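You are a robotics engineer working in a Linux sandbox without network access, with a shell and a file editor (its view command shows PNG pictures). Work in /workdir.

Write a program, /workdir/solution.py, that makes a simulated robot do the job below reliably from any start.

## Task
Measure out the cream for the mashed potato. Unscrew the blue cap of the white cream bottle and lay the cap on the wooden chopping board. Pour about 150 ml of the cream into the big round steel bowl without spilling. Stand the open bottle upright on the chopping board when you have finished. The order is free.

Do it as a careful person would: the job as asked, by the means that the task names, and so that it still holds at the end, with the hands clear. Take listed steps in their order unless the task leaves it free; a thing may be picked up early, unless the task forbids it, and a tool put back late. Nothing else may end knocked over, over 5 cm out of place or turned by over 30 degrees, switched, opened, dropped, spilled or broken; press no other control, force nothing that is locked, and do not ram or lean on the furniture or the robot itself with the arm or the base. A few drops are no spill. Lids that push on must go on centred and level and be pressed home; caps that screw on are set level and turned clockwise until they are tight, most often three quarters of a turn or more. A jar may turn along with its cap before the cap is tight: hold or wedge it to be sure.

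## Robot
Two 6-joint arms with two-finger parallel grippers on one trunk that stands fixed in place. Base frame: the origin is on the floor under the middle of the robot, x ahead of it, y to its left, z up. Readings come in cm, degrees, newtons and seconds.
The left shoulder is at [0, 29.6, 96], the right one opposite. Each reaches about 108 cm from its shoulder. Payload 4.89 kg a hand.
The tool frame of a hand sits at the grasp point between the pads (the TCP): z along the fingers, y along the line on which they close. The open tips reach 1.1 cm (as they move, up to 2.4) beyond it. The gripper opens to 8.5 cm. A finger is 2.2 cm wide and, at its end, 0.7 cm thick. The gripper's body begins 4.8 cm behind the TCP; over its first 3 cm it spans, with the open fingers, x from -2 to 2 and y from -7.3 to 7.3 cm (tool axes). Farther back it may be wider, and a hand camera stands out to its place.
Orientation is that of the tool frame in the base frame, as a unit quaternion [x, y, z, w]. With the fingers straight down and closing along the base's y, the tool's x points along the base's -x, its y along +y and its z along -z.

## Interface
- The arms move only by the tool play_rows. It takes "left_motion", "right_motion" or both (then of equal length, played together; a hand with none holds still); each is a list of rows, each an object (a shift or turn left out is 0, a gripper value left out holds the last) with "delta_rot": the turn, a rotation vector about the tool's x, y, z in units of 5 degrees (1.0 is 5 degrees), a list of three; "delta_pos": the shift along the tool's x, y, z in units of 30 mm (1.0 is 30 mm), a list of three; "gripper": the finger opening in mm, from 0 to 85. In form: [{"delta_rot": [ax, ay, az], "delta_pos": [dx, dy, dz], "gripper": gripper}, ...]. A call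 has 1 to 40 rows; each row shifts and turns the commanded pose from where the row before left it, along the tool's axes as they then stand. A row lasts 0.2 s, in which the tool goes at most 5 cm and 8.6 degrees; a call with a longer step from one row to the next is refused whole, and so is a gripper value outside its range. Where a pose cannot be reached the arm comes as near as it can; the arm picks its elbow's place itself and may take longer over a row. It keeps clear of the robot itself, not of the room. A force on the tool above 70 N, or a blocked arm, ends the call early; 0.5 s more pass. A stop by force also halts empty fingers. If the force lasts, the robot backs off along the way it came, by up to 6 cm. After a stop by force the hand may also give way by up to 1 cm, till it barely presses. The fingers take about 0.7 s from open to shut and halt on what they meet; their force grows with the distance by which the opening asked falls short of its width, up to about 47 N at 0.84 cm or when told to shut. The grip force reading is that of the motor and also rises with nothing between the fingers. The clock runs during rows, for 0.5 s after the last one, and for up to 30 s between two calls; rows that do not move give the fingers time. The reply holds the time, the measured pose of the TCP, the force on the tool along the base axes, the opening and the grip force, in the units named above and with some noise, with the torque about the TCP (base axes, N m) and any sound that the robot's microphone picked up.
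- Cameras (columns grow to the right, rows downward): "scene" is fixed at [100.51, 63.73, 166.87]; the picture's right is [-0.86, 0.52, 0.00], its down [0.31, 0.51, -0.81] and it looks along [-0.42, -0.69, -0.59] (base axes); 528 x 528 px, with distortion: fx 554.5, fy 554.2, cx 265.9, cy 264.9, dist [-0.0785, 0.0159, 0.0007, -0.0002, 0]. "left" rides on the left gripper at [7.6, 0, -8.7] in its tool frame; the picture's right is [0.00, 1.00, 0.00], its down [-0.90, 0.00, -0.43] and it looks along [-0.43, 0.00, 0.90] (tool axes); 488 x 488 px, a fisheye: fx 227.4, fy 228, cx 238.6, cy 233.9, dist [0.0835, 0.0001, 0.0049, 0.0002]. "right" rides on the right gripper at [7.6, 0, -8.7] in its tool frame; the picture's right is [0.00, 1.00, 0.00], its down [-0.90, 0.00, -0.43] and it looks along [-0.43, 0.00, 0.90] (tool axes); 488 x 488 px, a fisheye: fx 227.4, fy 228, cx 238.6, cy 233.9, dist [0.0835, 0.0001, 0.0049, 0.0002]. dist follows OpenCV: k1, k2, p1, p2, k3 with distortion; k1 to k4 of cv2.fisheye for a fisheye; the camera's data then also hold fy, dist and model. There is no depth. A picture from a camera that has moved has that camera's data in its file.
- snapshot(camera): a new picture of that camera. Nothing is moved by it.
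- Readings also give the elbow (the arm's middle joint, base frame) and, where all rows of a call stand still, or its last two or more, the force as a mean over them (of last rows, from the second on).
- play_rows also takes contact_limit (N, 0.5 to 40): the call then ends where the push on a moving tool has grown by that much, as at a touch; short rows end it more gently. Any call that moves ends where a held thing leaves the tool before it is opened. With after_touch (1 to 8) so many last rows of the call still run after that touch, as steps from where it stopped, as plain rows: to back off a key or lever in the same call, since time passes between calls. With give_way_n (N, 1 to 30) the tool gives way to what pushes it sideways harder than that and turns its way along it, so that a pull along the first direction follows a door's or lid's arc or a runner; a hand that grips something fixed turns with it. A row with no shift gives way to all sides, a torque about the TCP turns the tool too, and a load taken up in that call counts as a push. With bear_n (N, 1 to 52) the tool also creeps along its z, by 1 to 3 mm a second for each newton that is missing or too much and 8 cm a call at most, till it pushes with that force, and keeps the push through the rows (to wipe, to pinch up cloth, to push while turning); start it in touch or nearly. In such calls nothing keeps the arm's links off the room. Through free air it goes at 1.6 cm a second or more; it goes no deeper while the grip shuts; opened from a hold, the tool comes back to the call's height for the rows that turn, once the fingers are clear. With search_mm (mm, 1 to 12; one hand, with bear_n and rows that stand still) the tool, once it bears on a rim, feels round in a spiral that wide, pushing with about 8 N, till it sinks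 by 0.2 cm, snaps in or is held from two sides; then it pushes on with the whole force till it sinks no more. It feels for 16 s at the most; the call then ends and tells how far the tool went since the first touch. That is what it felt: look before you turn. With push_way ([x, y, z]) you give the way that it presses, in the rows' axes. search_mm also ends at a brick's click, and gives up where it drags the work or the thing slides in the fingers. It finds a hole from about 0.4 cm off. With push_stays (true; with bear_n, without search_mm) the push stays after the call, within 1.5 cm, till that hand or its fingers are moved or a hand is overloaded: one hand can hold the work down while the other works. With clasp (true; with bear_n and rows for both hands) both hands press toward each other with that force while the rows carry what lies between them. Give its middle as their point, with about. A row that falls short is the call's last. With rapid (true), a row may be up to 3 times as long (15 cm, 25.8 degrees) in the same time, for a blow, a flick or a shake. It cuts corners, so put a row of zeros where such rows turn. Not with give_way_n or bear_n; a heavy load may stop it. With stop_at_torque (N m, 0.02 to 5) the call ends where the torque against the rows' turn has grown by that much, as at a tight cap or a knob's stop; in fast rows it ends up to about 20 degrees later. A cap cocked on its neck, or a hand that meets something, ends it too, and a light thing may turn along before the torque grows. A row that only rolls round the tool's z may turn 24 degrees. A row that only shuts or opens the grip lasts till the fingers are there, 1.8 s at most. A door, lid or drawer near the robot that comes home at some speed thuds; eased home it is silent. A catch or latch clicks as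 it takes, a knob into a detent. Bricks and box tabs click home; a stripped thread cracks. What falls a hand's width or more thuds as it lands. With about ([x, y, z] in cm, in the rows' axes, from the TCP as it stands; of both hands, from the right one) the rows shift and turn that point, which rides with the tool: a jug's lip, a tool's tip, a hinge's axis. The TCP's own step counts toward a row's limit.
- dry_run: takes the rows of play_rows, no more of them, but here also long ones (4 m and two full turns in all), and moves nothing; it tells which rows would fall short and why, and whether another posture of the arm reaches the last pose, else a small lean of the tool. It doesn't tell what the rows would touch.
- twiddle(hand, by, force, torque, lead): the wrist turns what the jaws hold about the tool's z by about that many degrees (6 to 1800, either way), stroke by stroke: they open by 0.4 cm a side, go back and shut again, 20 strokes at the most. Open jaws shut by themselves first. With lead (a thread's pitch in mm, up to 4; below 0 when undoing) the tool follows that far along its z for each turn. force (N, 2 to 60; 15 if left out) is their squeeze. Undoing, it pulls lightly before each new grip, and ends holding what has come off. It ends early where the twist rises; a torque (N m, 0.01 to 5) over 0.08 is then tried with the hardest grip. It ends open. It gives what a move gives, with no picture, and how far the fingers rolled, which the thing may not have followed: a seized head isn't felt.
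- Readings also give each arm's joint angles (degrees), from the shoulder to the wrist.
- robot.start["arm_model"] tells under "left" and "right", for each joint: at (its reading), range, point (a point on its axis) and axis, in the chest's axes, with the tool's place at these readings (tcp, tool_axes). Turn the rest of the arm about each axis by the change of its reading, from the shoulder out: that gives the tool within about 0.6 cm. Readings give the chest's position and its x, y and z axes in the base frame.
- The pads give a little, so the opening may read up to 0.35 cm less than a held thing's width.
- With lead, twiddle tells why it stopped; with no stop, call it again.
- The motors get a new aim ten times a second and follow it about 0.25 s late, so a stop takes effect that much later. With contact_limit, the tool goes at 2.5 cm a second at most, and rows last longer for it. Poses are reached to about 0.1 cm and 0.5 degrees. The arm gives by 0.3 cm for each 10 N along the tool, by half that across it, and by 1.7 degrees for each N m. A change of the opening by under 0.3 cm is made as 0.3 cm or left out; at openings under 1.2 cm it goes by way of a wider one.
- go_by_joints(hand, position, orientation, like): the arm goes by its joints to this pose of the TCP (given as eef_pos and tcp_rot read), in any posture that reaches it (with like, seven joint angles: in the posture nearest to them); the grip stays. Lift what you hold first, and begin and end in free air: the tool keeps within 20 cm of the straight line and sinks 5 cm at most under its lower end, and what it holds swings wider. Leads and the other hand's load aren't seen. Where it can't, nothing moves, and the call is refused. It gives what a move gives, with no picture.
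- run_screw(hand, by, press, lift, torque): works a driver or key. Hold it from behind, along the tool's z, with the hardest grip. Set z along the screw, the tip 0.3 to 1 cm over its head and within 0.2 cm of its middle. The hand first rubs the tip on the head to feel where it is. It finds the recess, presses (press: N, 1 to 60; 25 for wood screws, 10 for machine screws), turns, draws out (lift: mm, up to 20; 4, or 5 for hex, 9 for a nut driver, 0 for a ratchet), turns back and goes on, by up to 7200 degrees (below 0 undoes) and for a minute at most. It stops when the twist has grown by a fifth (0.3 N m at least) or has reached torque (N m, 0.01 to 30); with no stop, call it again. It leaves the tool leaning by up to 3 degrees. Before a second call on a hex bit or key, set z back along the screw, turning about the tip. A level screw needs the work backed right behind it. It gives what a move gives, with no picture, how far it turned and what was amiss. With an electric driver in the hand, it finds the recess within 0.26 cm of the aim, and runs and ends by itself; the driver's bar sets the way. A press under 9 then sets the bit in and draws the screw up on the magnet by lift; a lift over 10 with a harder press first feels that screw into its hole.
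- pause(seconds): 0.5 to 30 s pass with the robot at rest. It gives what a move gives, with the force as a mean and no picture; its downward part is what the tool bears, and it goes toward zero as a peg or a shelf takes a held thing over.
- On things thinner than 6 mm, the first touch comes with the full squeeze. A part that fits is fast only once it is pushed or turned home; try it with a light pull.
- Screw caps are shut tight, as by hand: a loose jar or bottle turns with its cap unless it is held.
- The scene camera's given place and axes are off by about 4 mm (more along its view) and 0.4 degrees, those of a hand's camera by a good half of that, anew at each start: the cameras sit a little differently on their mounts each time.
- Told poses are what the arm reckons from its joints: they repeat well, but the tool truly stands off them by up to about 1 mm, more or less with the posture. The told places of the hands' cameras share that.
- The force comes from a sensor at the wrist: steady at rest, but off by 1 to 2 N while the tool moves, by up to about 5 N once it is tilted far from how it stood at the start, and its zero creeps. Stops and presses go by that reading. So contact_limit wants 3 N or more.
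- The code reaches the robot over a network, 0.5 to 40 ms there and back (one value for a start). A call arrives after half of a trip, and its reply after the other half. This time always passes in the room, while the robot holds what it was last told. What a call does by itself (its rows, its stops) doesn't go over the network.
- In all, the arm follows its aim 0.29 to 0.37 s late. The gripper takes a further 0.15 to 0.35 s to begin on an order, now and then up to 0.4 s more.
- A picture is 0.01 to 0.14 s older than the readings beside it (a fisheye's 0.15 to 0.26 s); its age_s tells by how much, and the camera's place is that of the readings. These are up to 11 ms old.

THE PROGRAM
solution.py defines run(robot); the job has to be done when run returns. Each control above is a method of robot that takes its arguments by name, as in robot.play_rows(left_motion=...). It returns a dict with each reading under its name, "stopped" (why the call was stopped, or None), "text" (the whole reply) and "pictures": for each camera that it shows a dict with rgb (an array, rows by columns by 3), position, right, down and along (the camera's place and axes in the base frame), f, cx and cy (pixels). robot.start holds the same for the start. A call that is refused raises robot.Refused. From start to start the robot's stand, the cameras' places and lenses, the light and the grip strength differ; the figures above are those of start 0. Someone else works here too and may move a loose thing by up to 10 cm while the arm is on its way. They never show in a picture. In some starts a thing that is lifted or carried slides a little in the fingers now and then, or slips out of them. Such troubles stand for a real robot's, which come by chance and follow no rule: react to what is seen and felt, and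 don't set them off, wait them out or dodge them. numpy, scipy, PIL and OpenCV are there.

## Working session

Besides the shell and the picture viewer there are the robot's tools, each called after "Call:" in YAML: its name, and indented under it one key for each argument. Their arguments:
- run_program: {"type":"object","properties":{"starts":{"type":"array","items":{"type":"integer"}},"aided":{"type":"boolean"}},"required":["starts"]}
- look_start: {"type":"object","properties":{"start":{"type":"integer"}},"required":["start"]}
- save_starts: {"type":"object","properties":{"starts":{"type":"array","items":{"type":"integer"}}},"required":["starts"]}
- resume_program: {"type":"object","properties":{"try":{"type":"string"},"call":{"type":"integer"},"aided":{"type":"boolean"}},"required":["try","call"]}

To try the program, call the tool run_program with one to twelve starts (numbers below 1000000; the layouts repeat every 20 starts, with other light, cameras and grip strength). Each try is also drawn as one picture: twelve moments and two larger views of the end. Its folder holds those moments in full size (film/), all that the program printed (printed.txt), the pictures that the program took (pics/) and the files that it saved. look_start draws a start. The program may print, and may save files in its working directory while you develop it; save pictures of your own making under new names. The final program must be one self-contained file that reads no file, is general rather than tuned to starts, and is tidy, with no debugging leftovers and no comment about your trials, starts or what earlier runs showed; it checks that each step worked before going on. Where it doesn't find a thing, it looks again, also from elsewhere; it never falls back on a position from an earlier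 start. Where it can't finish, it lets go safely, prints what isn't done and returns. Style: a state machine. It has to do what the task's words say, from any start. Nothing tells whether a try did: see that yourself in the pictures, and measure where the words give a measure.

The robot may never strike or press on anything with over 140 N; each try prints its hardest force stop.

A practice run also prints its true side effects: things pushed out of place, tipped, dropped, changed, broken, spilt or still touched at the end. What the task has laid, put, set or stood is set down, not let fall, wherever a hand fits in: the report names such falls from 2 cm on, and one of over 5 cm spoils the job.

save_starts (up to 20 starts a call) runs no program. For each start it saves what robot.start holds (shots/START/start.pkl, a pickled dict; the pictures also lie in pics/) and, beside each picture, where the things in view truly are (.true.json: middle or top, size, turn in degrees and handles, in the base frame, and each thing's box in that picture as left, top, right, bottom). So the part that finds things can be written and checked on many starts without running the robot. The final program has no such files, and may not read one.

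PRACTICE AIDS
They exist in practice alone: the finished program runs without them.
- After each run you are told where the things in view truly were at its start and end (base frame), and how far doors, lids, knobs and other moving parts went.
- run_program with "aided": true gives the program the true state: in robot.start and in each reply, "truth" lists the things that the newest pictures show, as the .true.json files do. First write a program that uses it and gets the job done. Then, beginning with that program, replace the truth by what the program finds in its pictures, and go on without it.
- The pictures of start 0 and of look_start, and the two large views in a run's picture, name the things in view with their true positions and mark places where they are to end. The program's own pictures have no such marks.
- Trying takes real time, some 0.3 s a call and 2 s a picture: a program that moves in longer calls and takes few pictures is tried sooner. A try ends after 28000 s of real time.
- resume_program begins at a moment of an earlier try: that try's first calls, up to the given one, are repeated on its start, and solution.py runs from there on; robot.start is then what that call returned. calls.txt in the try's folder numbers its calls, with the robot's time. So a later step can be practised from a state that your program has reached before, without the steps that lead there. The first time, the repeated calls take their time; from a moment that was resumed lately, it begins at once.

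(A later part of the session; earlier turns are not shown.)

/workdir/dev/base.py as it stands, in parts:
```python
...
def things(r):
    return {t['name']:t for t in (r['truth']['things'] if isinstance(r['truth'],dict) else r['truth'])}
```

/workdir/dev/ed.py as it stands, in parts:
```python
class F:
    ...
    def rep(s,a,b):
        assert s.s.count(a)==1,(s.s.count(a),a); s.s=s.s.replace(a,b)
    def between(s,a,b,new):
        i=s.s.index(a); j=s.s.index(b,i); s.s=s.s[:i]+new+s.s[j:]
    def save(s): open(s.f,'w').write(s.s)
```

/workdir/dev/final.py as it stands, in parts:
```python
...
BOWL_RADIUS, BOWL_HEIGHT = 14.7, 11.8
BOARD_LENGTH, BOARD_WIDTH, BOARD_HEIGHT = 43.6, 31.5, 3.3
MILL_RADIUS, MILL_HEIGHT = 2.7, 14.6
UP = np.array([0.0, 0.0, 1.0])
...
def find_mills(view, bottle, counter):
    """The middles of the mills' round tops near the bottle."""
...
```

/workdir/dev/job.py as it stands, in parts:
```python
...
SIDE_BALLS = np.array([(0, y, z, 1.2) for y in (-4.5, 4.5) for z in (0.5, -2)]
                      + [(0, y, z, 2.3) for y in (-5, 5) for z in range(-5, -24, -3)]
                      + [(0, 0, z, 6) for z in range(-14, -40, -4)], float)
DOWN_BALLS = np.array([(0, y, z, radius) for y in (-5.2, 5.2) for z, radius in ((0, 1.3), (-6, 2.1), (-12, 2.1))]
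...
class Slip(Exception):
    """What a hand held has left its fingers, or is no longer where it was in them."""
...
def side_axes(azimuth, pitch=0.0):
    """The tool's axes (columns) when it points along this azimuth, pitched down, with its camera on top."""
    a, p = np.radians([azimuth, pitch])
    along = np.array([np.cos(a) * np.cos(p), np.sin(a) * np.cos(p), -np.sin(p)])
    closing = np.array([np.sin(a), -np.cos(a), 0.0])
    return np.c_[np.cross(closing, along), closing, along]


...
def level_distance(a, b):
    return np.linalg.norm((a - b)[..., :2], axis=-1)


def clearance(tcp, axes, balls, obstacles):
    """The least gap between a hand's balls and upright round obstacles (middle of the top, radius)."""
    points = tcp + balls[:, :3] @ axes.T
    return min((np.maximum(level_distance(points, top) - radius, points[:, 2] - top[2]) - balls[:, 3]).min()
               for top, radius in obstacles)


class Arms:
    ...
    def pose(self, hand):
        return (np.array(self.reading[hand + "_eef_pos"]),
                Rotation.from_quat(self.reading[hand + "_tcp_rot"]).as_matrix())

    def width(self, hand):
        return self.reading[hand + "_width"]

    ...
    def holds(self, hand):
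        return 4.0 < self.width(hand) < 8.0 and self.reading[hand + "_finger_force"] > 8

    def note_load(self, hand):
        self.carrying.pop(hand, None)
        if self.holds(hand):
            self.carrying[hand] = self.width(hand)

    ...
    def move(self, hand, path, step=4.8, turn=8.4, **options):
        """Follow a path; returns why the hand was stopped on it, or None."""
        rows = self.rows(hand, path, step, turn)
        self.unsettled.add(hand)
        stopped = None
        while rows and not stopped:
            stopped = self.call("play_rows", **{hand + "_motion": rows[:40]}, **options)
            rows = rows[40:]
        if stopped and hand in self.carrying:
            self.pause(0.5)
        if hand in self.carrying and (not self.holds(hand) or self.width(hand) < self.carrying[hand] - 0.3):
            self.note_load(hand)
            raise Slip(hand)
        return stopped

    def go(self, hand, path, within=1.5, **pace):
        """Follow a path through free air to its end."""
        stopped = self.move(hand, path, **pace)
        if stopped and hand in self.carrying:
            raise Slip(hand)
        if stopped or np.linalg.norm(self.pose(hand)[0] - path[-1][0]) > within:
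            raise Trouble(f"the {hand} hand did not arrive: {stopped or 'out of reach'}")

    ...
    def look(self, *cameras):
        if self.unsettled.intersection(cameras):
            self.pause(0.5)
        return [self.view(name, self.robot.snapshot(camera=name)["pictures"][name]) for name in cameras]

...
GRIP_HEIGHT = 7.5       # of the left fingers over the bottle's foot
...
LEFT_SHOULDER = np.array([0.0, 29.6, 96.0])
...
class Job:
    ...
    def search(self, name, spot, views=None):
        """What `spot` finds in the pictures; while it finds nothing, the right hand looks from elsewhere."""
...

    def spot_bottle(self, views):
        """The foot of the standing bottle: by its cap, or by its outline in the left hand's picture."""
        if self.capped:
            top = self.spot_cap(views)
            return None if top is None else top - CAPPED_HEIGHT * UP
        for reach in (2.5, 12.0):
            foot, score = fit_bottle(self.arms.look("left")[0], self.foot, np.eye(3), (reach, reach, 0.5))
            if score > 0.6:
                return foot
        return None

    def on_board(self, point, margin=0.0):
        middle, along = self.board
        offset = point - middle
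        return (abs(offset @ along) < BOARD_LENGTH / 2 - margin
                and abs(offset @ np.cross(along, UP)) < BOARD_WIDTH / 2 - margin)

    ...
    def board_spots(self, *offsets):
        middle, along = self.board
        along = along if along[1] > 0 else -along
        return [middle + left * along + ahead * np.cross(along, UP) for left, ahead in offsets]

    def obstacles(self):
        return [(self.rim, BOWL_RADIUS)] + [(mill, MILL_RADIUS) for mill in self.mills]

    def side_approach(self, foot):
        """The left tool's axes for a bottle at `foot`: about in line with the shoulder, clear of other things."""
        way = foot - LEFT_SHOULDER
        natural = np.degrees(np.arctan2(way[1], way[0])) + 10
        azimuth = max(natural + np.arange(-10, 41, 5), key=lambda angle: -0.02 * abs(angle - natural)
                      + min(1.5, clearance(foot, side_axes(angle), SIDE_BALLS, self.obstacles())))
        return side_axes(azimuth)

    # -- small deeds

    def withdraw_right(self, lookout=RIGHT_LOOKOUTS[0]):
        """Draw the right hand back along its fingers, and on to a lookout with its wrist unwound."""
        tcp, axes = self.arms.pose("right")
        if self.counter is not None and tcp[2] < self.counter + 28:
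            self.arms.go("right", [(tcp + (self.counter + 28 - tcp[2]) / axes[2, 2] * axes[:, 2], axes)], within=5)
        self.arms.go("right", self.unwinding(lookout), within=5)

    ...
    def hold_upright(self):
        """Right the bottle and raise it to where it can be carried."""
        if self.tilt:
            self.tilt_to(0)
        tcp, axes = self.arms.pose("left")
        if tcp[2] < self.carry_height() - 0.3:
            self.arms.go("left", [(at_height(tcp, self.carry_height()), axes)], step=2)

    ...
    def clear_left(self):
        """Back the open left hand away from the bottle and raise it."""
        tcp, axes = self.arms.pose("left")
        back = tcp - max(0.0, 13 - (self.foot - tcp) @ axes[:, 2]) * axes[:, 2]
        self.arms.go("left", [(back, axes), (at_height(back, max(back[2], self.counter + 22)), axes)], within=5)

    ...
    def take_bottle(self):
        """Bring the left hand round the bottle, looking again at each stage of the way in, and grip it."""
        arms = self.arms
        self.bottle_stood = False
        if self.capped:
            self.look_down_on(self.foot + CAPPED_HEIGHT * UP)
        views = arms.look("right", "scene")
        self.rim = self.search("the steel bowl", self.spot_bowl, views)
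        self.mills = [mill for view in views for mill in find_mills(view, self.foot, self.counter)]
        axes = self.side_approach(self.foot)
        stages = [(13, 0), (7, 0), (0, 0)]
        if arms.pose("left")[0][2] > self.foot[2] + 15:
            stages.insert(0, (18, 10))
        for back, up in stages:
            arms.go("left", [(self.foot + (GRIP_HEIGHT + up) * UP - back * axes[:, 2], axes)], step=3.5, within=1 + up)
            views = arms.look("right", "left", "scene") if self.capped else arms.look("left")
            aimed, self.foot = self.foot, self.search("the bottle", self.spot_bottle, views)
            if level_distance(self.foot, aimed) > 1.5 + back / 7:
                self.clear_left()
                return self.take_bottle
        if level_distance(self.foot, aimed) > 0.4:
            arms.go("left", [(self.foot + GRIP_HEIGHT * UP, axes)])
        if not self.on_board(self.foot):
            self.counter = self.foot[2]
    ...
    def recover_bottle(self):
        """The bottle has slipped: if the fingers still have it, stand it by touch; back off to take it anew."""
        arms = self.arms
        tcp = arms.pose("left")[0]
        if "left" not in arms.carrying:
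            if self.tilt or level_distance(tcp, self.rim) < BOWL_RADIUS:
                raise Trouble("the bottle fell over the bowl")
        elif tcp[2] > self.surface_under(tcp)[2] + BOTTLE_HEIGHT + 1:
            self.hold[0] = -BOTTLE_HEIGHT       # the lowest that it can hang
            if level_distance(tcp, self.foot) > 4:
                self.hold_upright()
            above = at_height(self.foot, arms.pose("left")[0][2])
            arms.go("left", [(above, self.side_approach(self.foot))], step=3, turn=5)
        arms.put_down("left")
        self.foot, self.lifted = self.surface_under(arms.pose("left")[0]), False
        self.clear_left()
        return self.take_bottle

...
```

```bash
cd /workdir && cat dev/hooks.py && cat dev/faults3.py && cat dev/build.py && cat dev/ed.py && cat dev/mock.py && ls runs | tail -30
```

```text
# ======== dev hooks
import pickle, time, traceback
np.set_printoptions(precision=2, suppress=True, linewidth=200)
LOG = []; TXT = open('trace.txt', 'w'); TRUTH = {}; SHORT = []
def note(*a):
    print(*a, file=TXT); TXT.flush()
class Spy:
    def __init__(s, r):
        s.r = r; s.start = r.start; s.Refused = r.Refused; s.n = 0; s.t = 0; s.eat(r.start)
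    def eat(s, rep):
        for t in rep.get('truth') or []:
            p = np.array(t.get('centre', t.get('top'))); n = t['name']
            if n in TRUTH and np.linalg.norm(TRUTH[n][0] - p) > 0.25 and 'foil' not in n: note('      TRUE', n, TRUTH[n][0], '->', p, 'tilt', t.get('tilt'))
            TRUTH[n] = (p, t)
    def __getattr__(s, name):
        def f(**k):
            rep = getattr(s.r, name)(**k); s.n += 1; s.t = rep.get('time', s.t)
            LOG.append((name, k, {kk: (v if kk != 'pictures' else {c: {a: b for a, b in p.items() if a != 'rgb'} for c, p in v.items()}) for kk, v in rep.items()}))
            h = k.get('hand') or ('left' if 'left_motion' in k else 'right' if 'right_motion' in k else None)
            if name == 'dry_run': note(f'  {s.n} dry_run', rep['text'][:200])
            elif h: note(f'  {s.n} {s.t} {name} {h}', rep[h + '_eef_pos'], 'w', rep[h + '_width'], rep[h + '_finger_force'], 'F', rep[h + '_contact_force'], rep['stopped'] or '')
            else: note(f'  {s.n} {s.t} {name}', *k.values())
            s.eat(rep)
            return rep
        return f
def traced(fn, name, fmt=lambda r: r):
    def g(*a, **k):
        t = time.process_time(); r = fn(*a, **k); note('    >', name, fmt(r), f'({time.process_time() - t:.2f}s)'); return r
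    return g
for _n in ('locate_cap', 'fit_bottle', 'find_bowl', 'fit_rim', 'find_mills', 'find_board', 'fit_pool', 'mount_error', 'cap_share'):
    globals()[_n] = traced(globals()[_n], _n)
class DevJob(Job):
    weights = []
    def gauge(s, *a):
        v = Job.gauge(s, *a); note('    GAUGE', s.robot.n, s.robot.t, round(s.tilt, 1), v); return v
    def weigh(s):
        a = s.arms; out = []
        for i in range(3):
            tcp, axes = a.pose('left')
            a.move('left', [(tcp + 0.55 * UP, axes)], step=0.5); a.pause(0.5); a.pause(1.0); f1 = a.reading['left_mean force'][2]
            a.release('left'); a.pause(1.0); f2 = a.reading['left_mean force'][2]; out.append(round(f2 - f1, 2))
            a.move('left', [(tcp + 0.1 * UP, axes)], step=0.8); a.grasp('left')
        s.weights.append(out); note('WEIGH', out)
    def aim(s):
        if WEIGH and not s.weights:
            a = s.arms; top, axes = a.pose('left'); goal = s.foot - axes @ s.hold
            a.go('left', [(goal + 2 * UP, axes)], step=3); a.touch_down('left', goal[2]); s.weigh()
            s.lifted = False
            return s.plan
        return Job.aim(s)
    def stand_bottle(s):
        if WEIGH and s.poured:
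            td = s.arms.touch_down
            def both(h, e): td(h, e); s.weigh()
            s.arms.touch_down = both
            try: return Job.stand_bottle(s)
            finally: del s.arms.touch_down
        return Job.stand_bottle(s)
def _state(name):
    fn = getattr(DevJob, name)
    def g(s):
        note('STATE', name, s.robot.n, s.robot.t, time.strftime('%H:%M:%S')); SHORT.append(name); return fn(s)
    g.__name__ = name; setattr(DevJob, name, g)
for _n in 'survey take_bottle unscrew lay_cap lift_bottle recover_bottle aim pour top_up measure stand_bottle check_bottle check_cap fetch_cap'.split(): _state(_n)
def run(robot):
    global TARGET
    spy = Spy(robot)
    if SPREAD: TARGET = SPREAD[int(round(robot.start['left_eef_pos'][0] * 100)) % len(SPREAD)]
    job = DevJob(spy)
    try: job.run()
    except Exception: print(traceback.format_exc()[-700:]); note(traceback.format_exc())
    print(' '.join(w[:6] for w in SHORT), '| t', spy.t, 'target', TARGET, 'tilt', round(job.steepest, 1), 'weights', job.weights)
    note('END', job.millilitres, job.weights)
    pickle.dump(LOG, open('log.pkl', 'wb'))
KEYS={1: [37.8, 8.9, 122.6], 2: [44.6, 16.1, 125.2], 3: [36.4, 13.4, 125.5], 4: [37.4, 10.1, 129.6], 5: [43.6, 18.7, 125.4], 6: [43.6, 18.8, 122.6], 7: [37.3, 10.6, 128.2], 8: [37.5, 9.9, 131.8], 9: [36.2, 13.9, 128.3], 10: [45.4, 13.9, 122.6], 11: [43.5, 18.9, 126.1], 12: [45.3, 14.2, 122.6]}
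_Base = DevJob
class DevJob(_Base):
    """cases 1-4, 6, 7: the bottle is gripped anew by its neck and a slip is signalled at various places"""
    def __init__(s, robot):
        _Base.__init__(s, robot)
        p = np.array(robot.start['left_eef_pos']); s.case = min(KEYS, key=lambda k: np.linalg.norm(p - KEYS[k])); s.done = False
        if np.linalg.norm(p - KEYS[s.case]) > 0.15: s.case = 0
        print('CASE', s.case)
    def lift_bottle(s):
        a = s.arms
        if s.case in (1, 2, 3, 4) and not s.done:
            s.done = True; s.withdraw_right(); tcp, axes = a.pose('left')
            a.release('left'); a.go('left', [(tcp + 8.7 * UP, axes)], step=2); a.grasp('left'); s.lifted = True
            if s.case == 2: a.go('left', [(tcp + 13 * UP - 2 * axes[:, 2], axes)], step=2)
            if s.case == 3: a.go('left', [(tcp + 16.6 * UP, axes), (tcp + 16.6 * UP + [-3, 7, 0], axes)], step=2)
            if s.case == 4: a.go('left', [(tcp + 16.6 * UP - 3 * axes[:, 2], axes), (tcp + 16.6 * UP + [-3, -14, 0], axes)], step=2)
            raise Slip('left')
        return _Base.lift_bottle(s)
    def gauge(s, *a):
        v = _Base.gauge(s, *a)
        if s.case == 7 and v and v > 70 and not s.done: s.done = True; raise Slip('left')
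        return v
    def aim(s):
        if s.case in (1, 2, 3, 4):
            s.poured = True; s.millilitres = 150
            return s.plan
        return _Base.aim(s)
"""build.py [dev WEIGH SPREAD [extra.py]] : writes solution.py"""
import sys
s=open('dev/head.py').read()+open('dev/vis.py').read()+open('dev/job.py').read()
open('dev/final.py','w').write(s)
if len(sys.argv)>1:
    s+=f"\n\nWEIGH={sys.argv[2]}; SPREAD={sys.argv[3]}\n"+open('dev/hooks.py').read()
    for f in sys.argv[4:]: s+="\n"+open(f).read()
open('solution.py','w').write(s)
compile(s,'solution.py','exec')
class F:
    def __init__(s,f): s.f=f; s.s=open(f).read()
    def rep(s,a,b):
        assert s.s.count(a)==1,(s.s.count(a),a); s.s=s.s.replace(a,b)
    def between(s,a,b,new):
        i=s.s.index(a); j=s.s.index(b,i); s.s=s.s[:i]+new+s.s[j:]
    def save(s): open(s.f,'w').write(s.s)
# smoke test of the first states with the saved start pictures (no physics)
import sys,pickle,os,numpy as np
from scipy.spatial.transform import Rotation as Rot
os.makedirs('/tmp/mock',exist_ok=True); src=open('/workdir/solution.py').read(); os.chdir('/tmp/mock')
class M:
    class Refused(Exception): pass
    def __init__(s):
        s.start=pickle.load(open('/workdir/shots/0/start.pkl','rb')); s.r={k:v for k,v in s.start.items() if k!='pictures'}; s.r['stopped']=None; s.r['left_mean force']=[0,0,0]
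    def play_rows(s,contact_limit=None,**k):
        s.r=dict(s.r,stopped=None)
        for key,rows in k.items():
            h=key[:-7]; p=np.array(s.r[h+'_eef_pos']); R=Rot.from_quat(s.r[h+'_tcp_rot']); assert 1<=len(rows)<=40
            for w in rows:
                dp=np.array(w.get('delta_pos',[0,0,0]))*3; dr=np.array(w.get('delta_rot',[0,0,0]))*5
                assert np.linalg.norm(dp)<=5 and np.linalg.norm(dr)<=8.6,(dp,dr)
                p=p+R.apply(dp); R=R*Rot.from_rotvec(dr,degrees=True)
                if 'gripper' in w: s.r[h+'_width']=8.5 if w['gripper'] else 6.8; s.r[h+'_finger_force']=0 if w['gripper'] else 40
            s.r[h+'_eef_pos']=list(p); s.r[h+'_tcp_rot']=list(R.as_quat())
            if contact_limit==4: s.r['stopped']='touch'
        return s.r
    def pause(s,seconds): return dict(s.r,stopped=None)
    def dry_run(s,**k): return {'text':''}
    def twiddle(s,**k): s.r=dict(s.r,right_width=6.3,right_finger_force=40); return s.r
    def go_by_joints(s,hand,position,orientation,like): s.r=dict(s.r,left_eef_pos=position,left_tcp_rot=orientation); return s.r
    def snapshot(s,camera): return {'pictures':{camera:s.start['pictures'][camera]},'stopped':None}
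g={}; exec(src,g)
import itertools; c0=itertools.count(); g['cap_share']=lambda *a:float(next(c0)==0)
g['fit_bottle']=lambda v,guess,axes,reach:(guess+([0,0,2] if reach[0]==4 else 0),0.8)
g['fit_rim']=lambda v,r:np.array([68,22,102.])
import itertools; c=itertools.count(); g['fit_pool']=lambda *a:(6+0.1*next(c),0.9)
fb=g['find_bowl']; g['find_bowl']=lambda v,a,r,c:fb(v,a,r,c)
g['run'](M())
010_start6
010_start7
010_start9
011_start2
011_start3
011_start4
011_start6
011_start9
012_start30
012_start31
012_start32
012_start33
012_start34
012_start35
012_start36
012_start37
012_start38
012_start39
012_start40
012_start41
013_start1
013_start14
013_start2
013_start3
013_start39
013_start4
013_start5
013_start7
013_start8
013_start9
```

```bash
cd /workdir && ls runs/013_start14 && cat runs/013_start14/trace.txt | cut -c1-220 | tail -70; cat dev/t5.py
```

```text
calls.txt
film
film.png
log.pkl
pics
printed.txt
solution.py
trace.txt
  43 33.2 play_rows right [70.96, -3.57, 113.83] w 8.53 0.0 F [-0.3, 0.0, 0.1] 
  44 34.2 pause 0.5
  45 34.2 snapshot right
  46 34.2 snapshot left
    > locate_cap [ 70.96  -3.35 107.7 ] (0.02s)
  47 35.2 play_rows right [70.93, -3.31, 110.72] w 8.53 0.2 F [0.0, -0.1, -0.1] 
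  48 37.4 play_rows right [70.93, -3.35, 107.45] w 8.53 0.0 F [-0.4, 0.2, 0.4] 
  49 62.2 twiddle right [70.96, -3.35, 108.36] w 6.28 54.0 F [0.1, 0.6, -0.6] it has come off its thread and is still held
      TRUE cream cap [ 70.9  -3.3 107. ] -> [ 71.   -3.3 107.9] tilt 0
  50 64.2 play_rows right [70.98, -3.36, 110.68] w 6.28 54.2 F [-0.1, 0.2, -0.7] 
      TRUE cream cap [ 71.   -3.3 107.9] -> [ 71.   -3.3 110.2] tilt 0
STATE lay_cap 50 64.2 12:04:39
  51 69.4 play_rows right [73.06, -37.52, 97.23] w 6.28 53.7 F [-0.3, 0.4, -0.2] 
      TRUE cream cap [ 71.   -3.3 110.2] -> [ 73.1 -37.5  96.7] tilt 1
  52 71.7 play_rows right [73.1, -37.48, 95.17] w 6.28 54.1 F [-0.1, 0.4, 0.5] stopped in row 8 (right hand): the force on the tool changed by as much as was asked; the commanded pose now lies on the row's line, as far a
      TRUE cream cap [ 73.1 -37.5  96.7] -> [ 73.1 -37.5  94.7] tilt 1
  53 72.7 pause 0.5
  54 73.9 play_rows right [73.1, -37.49, 95.18] w 8.53 0.1 F [-0.6, 0.5, -0.2] 
      TRUE cream cap [ 73.1 -37.5  94.7] -> [ 73.  -37.4  94. ] tilt 0
  55 76.2 play_rows right [73.18, -37.47, 118.08] w 8.53 0.1 F [-0.3, -0.1, -0.9] 
  56 79.5 play_rows right [58.08, -33.96, 130.02] w 8.53 0.0 F [-0.2, 0.1, -0.6] 
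  57 80.5 pause 0.5
  58 80.5 snapshot right
  59 80.5 snapshot scene
    > locate_cap [ 73.22 -37.35  94.21] (0.02s)
STATE lift_bottle 59 80.5 12:05:38
  60 81.4 play_rows right [57.98, -33.95, 129.94] w 8.53 0.1 F [0.1, 0.3, -0.3] 
  61 81.4 snapshot left
    > cap_share 0.0 (0.00s)
  62 82.5 play_rows left [70.99, -3.36, 99.99] w 6.8 52.6 F [-1.7, -1.7, -0.6] 
      TRUE cream bottle [71.  -3.3 98.7] -> [ 71.   -3.3 101.1] tilt 0
  63 83.5 pause 0.5
  64 83.5 snapshot left
    > fit_bottle (array([70.59, -3.28, 92.42]), 0.820588192232279) (0.05s)
  65 86.4 play_rows left [68.09, -2.65, 114.14] w 6.84 54.6 F [-1.5, -1.5, -0.4] 
      TRUE cream bottle [ 71.   -3.3 101.2] -> [ 68.7  -2.7 111.3] tilt 0
  66 87.4 pause 0.5
  67 87.4 snapshot left
    > fit_bottle (array([ 68.16,  -2.68, 102.65]), 0.8481405038708494) (0.05s)
  68 89.5 play_rows left [70.88, -3.46, 104.55] w 6.84 55.0 F [-1.3, -1.4, -0.3] 
      TRUE cream bottle [ 68.7  -2.7 111.3] -> [ 71.5  -3.6 101.7] tilt 0
  69 92.2 play_rows left [70.92, -3.47, 101.51] w 6.84 54.9 F [-1.2, -1.9, 0.7] stopped in row 10 (left hand): the force on the tool changed by as much as was asked; the commanded pose now lies on the row's line, as far 
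      TRUE cream bottle [ 71.5  -3.6 101.7] -> [71.5 -3.6 98.7] tilt 0
  70 93.3 pause 0.5
  71 94.5 play_rows left [70.88, -3.47, 101.52] w 8.53 0.0 F [-1.5, -1.8, 4.1] 
  72 96.6 play_rows left [58.31, -0.15, 101.89] w 8.53 0.0 F [-1.4, -1.7, 3.9] 
STATE take_bottle 72 96.6 12:06:38
  73 96.6 snapshot right
  74 96.6 snapshot scene
    > find_bowl (array([ 72.07,  25.81, 101.91]), 0.48267816501345184) (0.08s)
    > find_bowl (array([ 73.57,  26.41, 101.91]), 0.7752320839103093) (0.07s)
    > find_mills [] (0.02s)
    > find_mills [array([ 78.77,  -1.49, 104.71]), array([ 71.57,   1.71, 104.71])] (0.02s)
  75 99.1 play_rows left [59.18, -8.96, 97.59] w 8.53 0.1 F [-4.3, -2.9, 1.2] 
  76 100.1 pause 0.5
  77 100.1 snapshot left
  78 100.1 snapshot left
    > fit_bottle (array([70.72, -4.17, 89.86]), 0.8446792250543361) (0.07s)
  79 101.5 play_rows left [64.33, -7.12, 97.39] w 8.53 0.1 F [-4.6, -2.8, 0.6] 
  80 102.5 pause 0.5
  81 102.5 snapshot left
  82 102.5 snapshot left
    > fit_bottle (array([71.07, -3.99, 89.79]), 0.8805837801315818) (0.07s)
  83 103.8 play_rows left [66.06, -6.3, 97.32] w 8.53 0.0 F [-4.0, -3.0, 1.4] stopped in row 4 (left hand): the force on the tool passed its limit at 70 N (the readings are from after the stop); the commanded pose is now
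      TRUE chopping board [ 73.  -29.8  93.2] -> [ 73.6 -29.7  93.2] tilt None
      TRUE end-grain chopping board [ 73.  -29.8  91.6] -> [ 73.6 -29.7  91.6] tilt 0
      TRUE cream cap [ 73.  -37.4  94. ] -> [ 73.4 -37.3  94. ] tilt 0
  84 104.6 play_rows right [57.95, -33.93, 130.01] w 8.53 0.1 F [-0.5, -0.1, -0.6] 
  85 107.0 play_rows left [59.34, -9.34, 112.14] w 8.53 0.0 F [-4.5, -2.8, 0.7] 
END 0.0 []
import sys,time; sys.path.insert(0,'dev')
import vis
from vis import *; from load import *
np.set_printoptions(precision=2,suppress=True,linewidth=220)
D=[]
for s in range(20):
    d=pickle.load(open(f'shots/{s}/start.pkl','rb'))
    for h in ('left','right'):
        D.append((View(d['pictures'][h]),np.array(d[h+'_eef_pos']),Rotation.from_quat(d[h+'_tcp_rot']).as_matrix()))
for it in range(3):
    E=[mount_error(*x) for x in D]; e=np.array([x[0] for x in E]); print('mean',e.mean(0),'sd',e.std(0),'score',np.mean([x[1] for x in E]).round(3),np.min([x[1] for x in E]).round(3))
    m=np.median(e,0)*[1,0,1]; e=e-m; vis.PAD_EDGES-=m
    F=[edge_field(v.rgb,1.0,0.08) for v,_,_ in D]
    for k in range(4):
        def sc(dd):
            ed=vis.PAD_EDGES[k]+dd.reshape(2,3); ed=np.array([ed,ed*[1,-1,1]]); pts=ed[:,:1]+np.linspace(0,1,8)[:,None]*(ed[:,1:]-ed[:,:1]); t=0
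            for (v,p,R),f,er in zip(D,F,e):
                px=v.project(p+(pts-er)@R.T); tg=np.gradient(px[...,1]+1j*px[...,0],axis=1)
                t+=(map_coordinates(f,[px[...,1],px[...,0]],order=1)*np.exp(-2j*np.angle(tg))).real.mean()
            return t/40
        ax=[1,1,2,1][k]
        def ex(x): dd=np.zeros((2,3)); dd[:,ax]=x; return dd
        g=[(sc(ex([a,b])),a,b) for a in np.arange(-.2,.21,.025) for b in np.arange(-.2,.21,.025)]
        r=min(g); vis.PAD_EDGES[k]+=ex(r[1:]); print(k,round(r[0],2),end='; ')
print(); print(vis.PAD_EDGES.round(2).tolist())
for s in range(1,9):
    T={t['name']:t for t in json.load(open(f'shots/{s}/pics/000_scene.true.json'))['things']}
    cap=np.array(T['cream cap']['centre'])+[0,0,.7]
    log=pickle.load(open(f'runs/005_start{s}/log.pkl','rb')); V={'left':[],'right':[]}
    for n,k,r in log:
        if 'left_eef_pos' in r: last=r
        if n=='snapshot' and k['camera'] in V:
            h=k['camera']; V[h].append((View(r['pictures'][h]),np.array(last[h+'_eef_pos']),Rotation.from_quat(last[h+'_tcp_rot']).as_matrix()))
    out=[]
    for h,i in (('left',0),('right',1)):
        e0=mount_error(*D[2*s+i]); es=[mount_error(*x) for x in V[h][:2]]
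        out.append(f'{h} {e0[0]} {es[0][0]} {es[1][0]}')
        for v,p,R in V[h]: v.position=v.position+R@np.median([e0[0],es[0][0],es[1][0]],0)
    ok=lambda p:70<p[2]<130 and p[0]>35
    e=lambda vs:(lambda p:None if p is None else p-cap)(locate_cap([x[0] for x in vs],ok))
    L,R=V['left'],V['right']
    print(s,*out); print('    R',e([R[1]]),'RL',e([R[1],L[0]]),'R+near',e([R[1],L[1]]),'near',e([L[1]]))
```

```bash
cd /workdir && grep -h -o "stopped in row[^;]*" runs/*/trace.txt runs/*/calls.txt 2>/dev/null | sed 's/row [0-9]*/row N/' | sort | uniq -c | sort -rn | head -20; grep -l "left the tool" runs/*/trace.txt runs/*/calls.txt; cat runs/013_start7/trace.txt | cut -c1-200 | sed -n '/recover_bottle/,+25p' | head -60
```

```text
    108 stopped in row N (left hand): the force on the tool changed by as much as was asked
     50 stopped in row N (right hand): the force on the tool changed by as much as was asked
      4 stopped in row N (right hand): the held thing left the tool
      2 stopped in row N (left hand): the held thing left the tool
      1 stopped in row N (right hand): the force on the tool passed its limit at 97 N (the readings are from after the stop) (hand on the other arm)
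      1 stopped in row N (right hand): the force on the tool passed its limit at 93 N (the readings are from after the stop) (hand on the other arm)
      1 stopped in row N (right hand): the force on the tool passed its limit at 90 N (the readings are from after the stop) (hand on the other arm)
      1 stopped in row N (right hand): the force on the tool passed its limit at 83 N (the readings are from after the stop) (hand on the other arm)
      1 stopped in row N (right hand): the force on the tool passed its limit at 78 N (the readings are from after the stop) (hand on the other arm)
      1 stopped in row N (left hand): the force on the tool passed its limit at 70 N (the readings are from after the stop)
      1 stopped in row N (left hand): the force on the tool changed by as much as was asked (hand on the other arm)
runs/006_start10/trace.txt
runs/006_start9/trace.txt
runs/007_start14/trace.txt
runs/009_start10/trace.txt
runs/013_start39/trace.txt
runs/013_start9/trace.txt
STATE recover_bottle 107 116.8 12:13:00
  108 121.7 play_rows left [68.93, 31.89, 122.47] w 6.81 55.2 F [-2.5, -5.0, -3.6] 
      TRUE cream bottle [ 70.6  38.9 111.7] -> [ 69.3  31.9 121.6] tilt 0
  109 122.7 play_rows left [68.93, 31.87, 124.12] w 6.81 55.2 F [-2.6, -5.6, -4.0] 
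      TRUE cream bottle [ 69.3  31.9 121.6] -> [ 69.3  31.8 123.3] tilt 0
  110 125.2 play_rows left [67.75, 17.37, 123.85] w 6.81 56.0 F [-2.5, -3.3, -3.8] stopped in row 11 (right hand): the force on the tool passed its limit at 83 N (the readings are from after the stop)
      TRUE cream bottle [ 69.3  31.8 123.3] -> [ 68.1  17.3 122.7] tilt 0
  111 126.2 pause 0.5
STATE recover_bottle 111 126.2 12:15:00
  112 127.8 play_rows left [67.68, 12.94, 123.42] w 6.81 55.8 F [-2.1, -4.1, -4.2] stopped in row 6 (right hand): the force on the tool passed its limit at 97 N (the readings are from after the stop) 
      TRUE cream bottle [ 68.2  17.3 122.9] -> [ 68.   12.9 122.3] tilt 1
  113 128.8 pause 0.5
STATE recover_bottle 113 128.8 12:15:27
  114 129.6 play_rows left [67.59, 12.97, 123.92] w 6.81 55.6 F [-0.6, 0.4, -6.7] 
      TRUE cream bottle [ 68.   12.9 122.5] -> [ 68.   12.9 122.8] tilt 1
  115 131.2 play_rows left [67.48, 8.97, 123.29] w 6.81 56.2 F [-1.6, -4.9, -3.7] stopped in row 6 (right hand): the force on the tool passed its limit at 90 N (the readings are from after the stop) (
      TRUE cream bottle [ 68.   12.9 122.8] -> [ 67.8   8.9 122.1] tilt 2
  116 132.2 pause 0.5
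      TRUE cream bottle [ 67.8   8.9 122.1] -> [ 67.8   9.  122.4] tilt 2
STATE recover_bottle 116 132.2 12:15:59
  117 133.0 play_rows left [67.47, 9.04, 123.99] w 6.81 55.3 F [-1.0, 0.7, -6.6] 
      TRUE cream bottle [ 67.8   9.  122.4] -> [ 67.8   9.  122.8] tilt 2
  118 134.4 play_rows left [67.34, 5.48, 123.37] w 6.81 56.5 F [-0.6, -2.3, -0.2] stopped in row 5 (right hand): the force on the tool passed its limit at 93 N (the readings are from after the stop) (
      TRUE cream bottle [ 67.8   9.  122.8] -> [ 67.7   5.4 122.2] tilt 3
  119 135.4 pause 0.5
STATE recover_bottle 119 135.4 12:16:30
STATE recover_bottle 122 138.5 12:17:03
  123 139.3 play_rows left [67.28, 2.64, 123.91] w 6.81 56.0 F [-1.8, -1.9, -1.7] 
      TRUE cream bottle [ 67.7   2.7 122.3] -> [ 67.7   2.6 122.8] tilt 4
  124 140.8 play_rows left [66.31, -2.78, 123.53] w 6.81 55.7 F [15.2, 22.6, -6.7] 
      TRUE cream bottle [ 67.7   2.6 122.8] -> [ 66.8  -2.8 122.4] tilt 3
  125 142.6 play_rows left [66.31, -2.8, 123.38] w 6.81 55.9 F [0.9, -2.9, -1.0] stopped in row 6 (left hand): the force on the tool changed by as much as was asked (hand on the other arm); the comman
  126 143.6 pause 0.5
  127 145.2 play_rows left [66.45, -2.83, 123.36] w 8.52 0.1 F [-2.8, -5.6, -1.0] 
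      TRUE cream bottle [ 66.9  -2.9 122.2] -> [ 76.9  -2.5 107.9] tilt 90
  128 147.0 play_rows left [53.61, 1.14, 123.08] w 8.52 0.1 F [-2.5, -5.3, -0.6] 
STATE take_bottle 128 147.0 12:18:49
  129 147.0 snapshot right
  130 147.0 snapshot scene
    > find_bowl (array([ 67.55,  25.87, 102.  ]), 0.7305932215491062) (0.09s)
    > find_bowl (array([ 66.95,  26.77, 102.  ]), 0.5788295342402551) (0.06s)
    > find_mills [] (0.02s)
    > find_mills [] (0.02s)
  131 149.2 play_rows left [49.22, 2.15, 107.67] w 8.52 0.0 F [-2.8, -5.8, -0.4] 
  132 150.2 pause 0.5
  133 150.2 snapshot left
  134 150.2 snapshot left
    > fit_bottle (array([65.78, -5.71, 90.92]), 0.4876598537570085) (0.06s)
  135 150.2 snapshot left
    > fit_bottle (array([68.33, -6.81, 90.34]), 0.5305907369792625) (0.11s)
  136 153.5 play_rows right [54.03, -30.94, 118.21] w 8.52 0.1 F [-3.4, -0.6, -0.2] 
  137 159.1 play_rows right [57.96, -33.97, 130.01] w 8.52 0.1 F [-0.2, -0.3, -0.1] 
```

```bash
cd /workdir && for r in 006_start10 006_start9 007_start14 009_start10 013_start39 013_start9; do echo == $r; grep -B3 -A8 "left the tool" runs/$r/trace.txt | cut -c1-260; done
```

```text
== 006_start10
    > find_board (array([ 72.95, -29.6 ,  93.31]), array([0.05, 1.  , 0.  ]), 0.7746397852897644) (0.20s)
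    > find_board (array([ 74.45, -31.1 ,  93.31]), array([0.05, 1.  , 0.  ]), 0.7427728772163391) (0.20s)
  51 65.0 play_rows right [70.9, -3.47, 114.37] w 6.28 56.2 F [-0.2, 0.0, -0.4] 
  52 71.1 play_rows right [70.59, -35.44, 114.48] w 4.6 1.5 F [-0.4, 0.6, 0.2] stopped in row 29 (right hand): the held thing left the tool; the commanded pose is now the measured one
      TRUE cream cap [ 70.9  -3.5 113.8] -> [ 79.7 -32.5  94. ] tilt 0
  53 72.2 pause 0.5
  54 74.0 play_rows right [70.59, -35.42, 114.48] w 8.53 0.1 F [-0.6, 0.8, -0.3] 
STATE lift_bottle 54 74.0 09:08:29
  55 75.0 play_rows right [70.57, -35.43, 117.95] w 8.53 0.2 F [-0.6, 0.6, -0.3] 
  56 76.8 play_rows right [57.96, -34.08, 130.02] w 8.53 0.0 F [-0.1, -0.2, -0.5] 
  57 76.8 snapshot left
    > cap_share 0.0 (0.00s)
== 006_start9
  65 87.4 pause 0.5
  66 87.4 snapshot left
    > fit_bottle (array([60.94, -3.28, 92.58]), 0.8028993943640893) (0.06s)
  67 89.5 play_rows left [58.93, -2.61, 110.58] w 0.29 1.8 F [-0.3, -3.4, -3.5] stopped in row 8 (left hand): the held thing left the tool; the commanded pose is now the measured one
      TRUE cream bottle [ 61.   -3.2 101.2] -> [60.5 -3.6 98.7] tilt 0
  68 90.5 pause 0.5
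STATE recover_bottle 68 90.5 09:12:05
  69 92.2 play_rows left [58.95, -2.64, 110.55] w 8.52 0.0 F [0.1, -3.7, -3.2] 
  70 94.1 play_rows left [46.6, 1.5, 111.96] w 8.52 0.1 F [-0.4, -4.1, -3.4] 
STATE take_bottle 70 94.1 09:12:12
  71 94.1 snapshot right
  72 94.1 snapshot scene
== 007_start14
  63 87.9 pause 0.5
  64 87.9 snapshot left
    > fit_bottle (array([70.71, -3.29, 92.42]), 0.7471758516654833) (0.05s)
  65 90.2 play_rows left [68.85, -2.86, 110.92] w 1.76 1.4 F [-1.3, -1.5, 3.7] stopped in row 8 (left hand): the held thing left the tool; the commanded pose is now the measured one
      TRUE cream bottle [ 70.9  -3.3 101.2] -> [69.7 -4.2 98.7] tilt 0
  66 91.2 pause 0.5
STATE recover_bottle 66 91.2 09:47:45
  67 92.8 play_rows left [68.84, -2.85, 110.95] w 8.53 0.2 F [-1.5, -1.5, 3.9] 
  68 94.7 play_rows left [56.19, 0.46, 112.08] w 8.53 0.0 F [-1.7, -1.5, 4.1] 
STATE take_bottle 68 94.7 09:47:52
  69 94.7 snapshot right
  70 94.7 snapshot scene
== 009_start10
  50 63.6 play_rows right [70.89, -3.42, 110.67] w 6.28 56.0 F [-0.6, 0.1, -0.4] 
      TRUE cream cap [ 70.8  -3.4 107.8] -> [ 70.8  -3.4 110.1] tilt 1
STATE lay_cap 50 63.6 10:33:43
  51 67.0 play_rows right [71.56, -19.38, 97.5] w 3.57 2.0 F [-0.4, 0.3, 0.4] stopped in row 15 (right hand): the held thing left the tool; the commanded pose is now the measured one
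      TRUE cream cap [ 70.8  -3.4 110.1] -> [ 71.1 -18.7  94. ] tilt 0
  52 68.0 pause 0.5
  53 69.8 play_rows right [71.56, -19.37, 97.51] w 8.53 0.1 F [-0.2, -0.1, 0.3] 
STATE lift_bottle 53 69.8 10:34:02
  54 71.9 play_rows right [71.54, -19.39, 118.01] w 8.53 0.0 F [-0.2, -0.2, -0.2] 
  55 76.3 play_rows right [58.12, -34.06, 130.0] w 8.53 0.1 F [-0.5, 0.9, -0.3] 
  56 76.3 snapshot left
    > cap_share 0.0 (0.00s)
== 013_start39
  50 63.3 play_rows right [65.82, -3.57, 110.79] w 6.27 46.6 F [-0.4, 0.1, -0.3] 
      TRUE cream cap [ 65.9  -3.6 108.5] -> [ 65.8  -3.6 110.9] tilt 1
STATE lay_cap 50 63.3 12:06:10
  51 68.7 play_rows right [66.84, -37.65, 97.16] w 5.17 0.2 F [-0.5, 0.9, -0.1] stopped in row 23 (right hand): the held thing left the tool; the commanded pose is now the measured one
      TRUE cream cap [ 65.8  -3.6 110.9] -> [ 66.6 -38.2  94. ] tilt 0
  52 69.7 pause 0.5
  53 71.6 play_rows right [66.84, -37.64, 97.16] w 8.51 0.1 F [-0.6, 0.7, 0.2] 
STATE lift_bottle 53 71.6 12:06:39
  54 73.6 play_rows right [66.84, -37.8, 118.11] w 8.51 0.2 F [-0.3, 0.5, -0.7] 
  55 76.8 play_rows right [57.97, -34.0, 130.01] w 8.51 0.0 F [-0.2, 0.2, -0.2] 
  56 76.8 snapshot left
    > cap_share 0.0 (0.00s)
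== 013_start9
  50 63.9 play_rows right [60.86, -3.3, 110.64] w 6.29 49.5 F [1.0, -0.8, 0.0] 
      TRUE cream cap [ 60.9  -3.3 107.8] -> [ 60.9  -3.3 110.1] tilt 0
STATE lay_cap 50 63.9 12:02:51
  51 69.1 play_rows right [62.06, -36.9, 96.88] w 4.68 1.6 F [-0.3, -1.1, -0.2] stopped in row 23 (right hand): the held thing left the tool; the commanded pose is now the measured one
      TRUE cream cap [ 60.9  -3.3 110.1] -> [ 62. -35.  94.] tilt 0
  52 70.2 pause 0.5
      TRUE cream cap [ 62. -35.  94.] -> [ 62.5 -35.1  94. ] tilt 0
  53 72.8 play_rows right [62.1, -36.87, 97.07] w 8.52 0.0 F [0.2, -0.9, 0.0] 
STATE lift_bottle 53 72.8 12:03:23
  54 75.0 play_rows right [62.02, -37.06, 117.64] w 8.52 0.1 F [-0.1, -0.4, 0.0] 
  55 78.3 play_rows right [58.05, -34.02, 130.02] w 8.52 0.0 F [-0.5, -1.3, -0.3] 
  56 78.3 snapshot left
```

```bash
cd /workdir && cp dev/job.py dev/job_013.py && python - <<'EOF'
import sys; sys.path.insert(0,'dev')
from ed import F
f=F('dev/job.py')
f.rep('''                      + [(0, 0, z, 6) for z in range(-14, -40, -4)], float)''',
'''                      + [(0, 0, -10, 4.2)] + [(0, 0, z, 6) for z in range(-14, -40, -4)], float)''')
f.rep('''        if hand in self.carrying and (not self.holds(hand) or self.width(hand) < self.carrying[hand] - 0.3):
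            self.note_load(hand)
            raise Slip(hand)
        return stopped
''','''        if hand in self.carrying and ("left the tool" in (stopped or "") or not self.holds(hand)
                                      or self.width(hand) < self.carrying[hand] - 0.3):
            self.note_load(hand)
            raise Slip(hand)
        return stopped
''')
f.rep('''        if stopped and hand in self.carrying:
            raise Slip(hand)
        if stopped or np''','''        if stopped or np''')
f.rep('''            if level_distance(tcp, self.foot) > 4:
                self.hold_upright()
''','''            if level_distance(tcp, self.foot) > 4:
                self.hold_upright()
                self.withdraw_right()
''')
f.rep('''        return [(self.rim, BOWL_RADIUS)] + [(mill, MILL_RADIUS) for mill in self.mills]

    def side_approach(self, foot):
        """The left tool's axes for a bottle at `foot`: about in line with the shoulder, clear of other things."""
        way = foot - LEFT_SHOULDER
        natural = np.degrees(np.arctan2(way[1], way[0])) + 10
        azimuth = max(natural + np.arange(-10, 41, 5), key=lambda angle: -0.02 * abs(angle - natural)
                      + min(1.5, clearance(foot, side_axes(angle), SIDE_BALLS, self.obstacles())))
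        return side_axes(azimuth)
''','''        return [(self.rim, BOWL_RADIUS)] + [(mill, MILL_RADIUS) for mill in self.mills]

    def side_approach(self, foot):
        """The left tool's axes for a bottle at `foot`: about in line with the shoulder, clear of other things."""
        way, tcp = foot - LEFT_SHOULDER, foot + GRIP_HEIGHT * UP
        natural = np.degrees(np.arctan2(way[1], way[0])) + 10
        patches = self.board_spots(*((left * (BOARD_LENGTH / 2 - 2), ahead * (BOARD_WIDTH / 2 - 2))
                                     for left in np.linspace(-1, 1, 11) for ahead in np.linspace(-1, 1, 8)))
        obstacles = self.obstacles() + [(patch, 2.8) for patch in patches]
        azimuth = max(natural + np.arange(-10, 41, 5), key=lambda angle: -0.02 * abs(angle - natural)
                      + min(1.2, clearance(tcp, side_axes(angle), SIDE_BALLS, obstacles)))
        return side_axes(azimuth)
''')
f.rep('''    def spot_bottle(self, views):''','''    def spot_mills(self, views):
        return [mill for view in views for mill in find_mills(view, self.foot, self.counter)
                if not self.on_board(mill) and level_distance(mill, self.rim) > BOWL_RADIUS]

    def spot_bottle(self, views):''')
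f.between('''        self.mills = [mill for view in views for mill in find_mills(view, self.foot, self.counter)]
        axes = self.side''','''            views = arms.look("right", "left", "scene") if self.capped''','''        if self.capped:         # an open bottle's mouth looks like a mill's top
            self.mills = self.spot_mills(views)
        axes = self.side_approach(self.foot)
        stages = [(13, 0), (7, 0), (0, 0)]
        if arms.pose("left")[0][2] > self.foot[2] + 15:
            stages.insert(0, (18, 10))
        for back, up in stages:
            stage = [(self.foot + (GRIP_HEIGHT + up) * UP - back * axes[:, 2], axes)]
            if back > 7:
                arms.go("left", stage, step=3.5, within=1 + up)
            elif arms.move("left", stage, step=3.5, contact_limit=12):
                self.clear_left()
                self.board = self.search("the chopping board", self.spot_board)
                return self.take_bottle
''')
f.save()
EOF
sed -n '/def take_bottle/,/def unscrew/p' dev/job.py
```

```text
    def take_bottle(self):
        """Bring the left hand round the bottle, looking again at each stage of the way in, and grip it."""
        arms = self.arms
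        self.bottle_stood = False
        if self.capped:
            self.look_down_on(self.foot + CAPPED_HEIGHT * UP)
        views = arms.look("right", "scene")
        self.rim = self.search("the steel bowl", self.spot_bowl, views)
        if self.capped:         # an open bottle's mouth looks like a mill's top
            self.mills = self.spot_mills(views)
        axes = self.side_approach(self.foot)
        stages = [(13, 0), (7, 0), (0, 0)]
        if arms.pose("left")[0][2] > self.foot[2] + 15:
            stages.insert(0, (18, 10))
        for back, up in stages:
            stage = [(self.foot + (GRIP_HEIGHT + up) * UP - back * axes[:, 2], axes)]
            if back > 7:
                arms.go("left", stage, step=3.5, within=1 + up)
            elif arms.move("left", stage, step=3.5, contact_limit=12):
                self.clear_left()
                self.board = self.search("the chopping board", self.spot_board)
                return self.take_bottle
            views = arms.look("right", "left", "scene") if self.capped else arms.look("left")
            aimed, self.foot = self.foot, self.search("the bottle", self.spot_bottle, views)
            if level_distance(self.foot, aimed) > 1.5 + back / 7:
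                self.clear_left()
                return self.take_bottle
        if level_distance(self.foot, aimed) > 0.4:
            arms.go("left", [(self.foot + GRIP_HEIGHT * UP, axes)])
        if not self.on_board(self.foot):
            self.counter = self.foot[2]
        tcp, axes = arms.pose("left")
        self.hold = (self.foot - tcp) @ axes * [1, 0, 1]
        if not arms.grasp("left") or arms.width("left") < 2 * BOTTLE_RADIUS - 0.6:
            arms.release("left")
            self.clear_left()
        return self.plan

    def unscrew(self):
```

```bash
cd /workdir && python - <<'EOF'
import sys; sys.path.insert(0,'dev')
from ed import F
f=F('dev/job.py')
f.rep('''            stage = [(self.foot + (GRIP_HEIGHT + up) * UP - back * axes[:, 2], axes)]
            if back > 7:
                arms.go("left", stage, step=3.5, within=1 + up)
            elif arms.move("left", stage, step=3.5, contact_limit=12):
                self.clear_left()
''','''            goal = self.foot + (GRIP_HEIGHT + up) * UP - back * axes[:, 2]
            if up:
                arms.go("left", [(goal, axes)], step=3.5, within=up)
            elif arms.move("left", [(goal, axes)], contact_limit=12) or level_distance(arms.pose("left")[0], goal) > 1:
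                self.clear_left()
''')
f.save()
EOF
python dev/build.py && cat > /tmp/az.py <<'EOF'
import sys,importlib.util,numpy as np
def load(p):
    g={}; exec(open(p).read(),g); return g
new=load('/workdir/dev/final.py'); old=load('/workdir/dev/v1.py')
def az(g,bot,foot,mills=True):
    j=g['Job'].__new__(g['Job']); j.rim=np.array([bot[0]+2.2,bot[1]+30.5,101.8]); j.board=(np.array([bot[0]+2.2,bot[1]-26.3,93.3]),np.array([0,1.,0])); j.counter=90
    j.mills=[np.array([bot[0]+7.7,bot[1]+1.5,104.6]),np.array([bot[0]+15,bot[1]+.7,104.6])]
    a=j.side_approach(foot); return round(np.degrees(np.arctan2(a[1,2],a[0,2])),1)
for x in (60.8,65.8,70.8):
  for y in (-3.5,-8.5):
    b=np.array([x,y,90.]); sp=b+[2.2-2,-26.3+5,3.3]
    print(b, 'take',az(old,b,b),az(new,b,b),'stand',az(old,b,sp),az(new,b,sp),'moved',[(az(old,b,b+d),az(new,b,b+d)) for d in ([0,8,0],[-8,0,0],[-6,6,0],[3,9,0])])
EOF
python /tmp/az.py; awk 'length>120' dev/job.py dev/vis.py | head
```

```text
[60.8 -3.5 90. ] take -18.6 -18.6 stand -31.7 -31.7 moved [(np.float64(-2.4), np.float64(-7.4)), (np.float64(-22.1), np.float64(-22.1)), (np.float64(-16.3), np.float64(-16.3)), (np.float64(9.3), np.float64(9.3))]
[60.8 -8.5 90. ] take -22.1 -22.1 stand -34.2 -34.2 moved [(np.float64(-1.3), np.float64(-6.3)), (np.float64(-25.8), np.float64(-25.8)), (np.float64(-20.4), np.float64(-20.4)), (np.float64(10.5), np.float64(10.5))]
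[65.8 -3.5 90. ] take -16.7 -16.7 stand -29.5 -29.5 moved [(np.float64(-0.9), np.float64(-5.9)), (np.float64(-19.8), np.float64(-19.8)), (np.float64(-14.4), np.float64(-14.4)), (np.float64(5.7), np.float64(5.7))]
[65.8 -8.5 90. ] take -20.1 -20.1 stand -32.0 -32.0 moved [(np.float64(-4.6), np.float64(-4.6)), (np.float64(-23.4), np.float64(-23.4)), (np.float64(-18.2), np.float64(-18.2)), (np.float64(7.1), np.float64(7.1))]
[70.8 -3.5 90. ] take -15.1 -15.1 stand -27.5 -27.5 moved [(np.float64(-4.5), np.float64(-4.5)), (np.float64(-17.8), np.float64(-17.8)), (np.float64(-12.7), np.float64(-12.7)), (np.float64(6.9), np.float64(6.9))]
[70.8 -8.5 90. ] take -18.3 -18.3 stand -29.9 -29.9 moved [(np.float64(-3.0), np.float64(-3.0)), (np.float64(-21.2), np.float64(-21.2)), (np.float64(-16.4), np.float64(-16.4)), (np.float64(8.5), np.float64(8.5))]
```

```bash
cd /workdir && python dev/build.py dev 0 "[]" dev/faults3.py && timeout 300 python dev/mock.py 2>&1 | tail -5
```

```text
CASE 0
Giving up: the step 'lay_cap' keeps failing
All done. The bowl holds about 147 ml.
survey take_b unscre lay_ca lift_b aim pour measur top_up measur stand_ check_ check_ fetch_ lay_ca check_ fetch_ lay_ca check_ fetch_ lay_ca check_ fetch_ lay_ca check_ fetch_ lay_ca check_ fetch_ | t 0.0 target 150.0 tilt 67.6 weights []
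```

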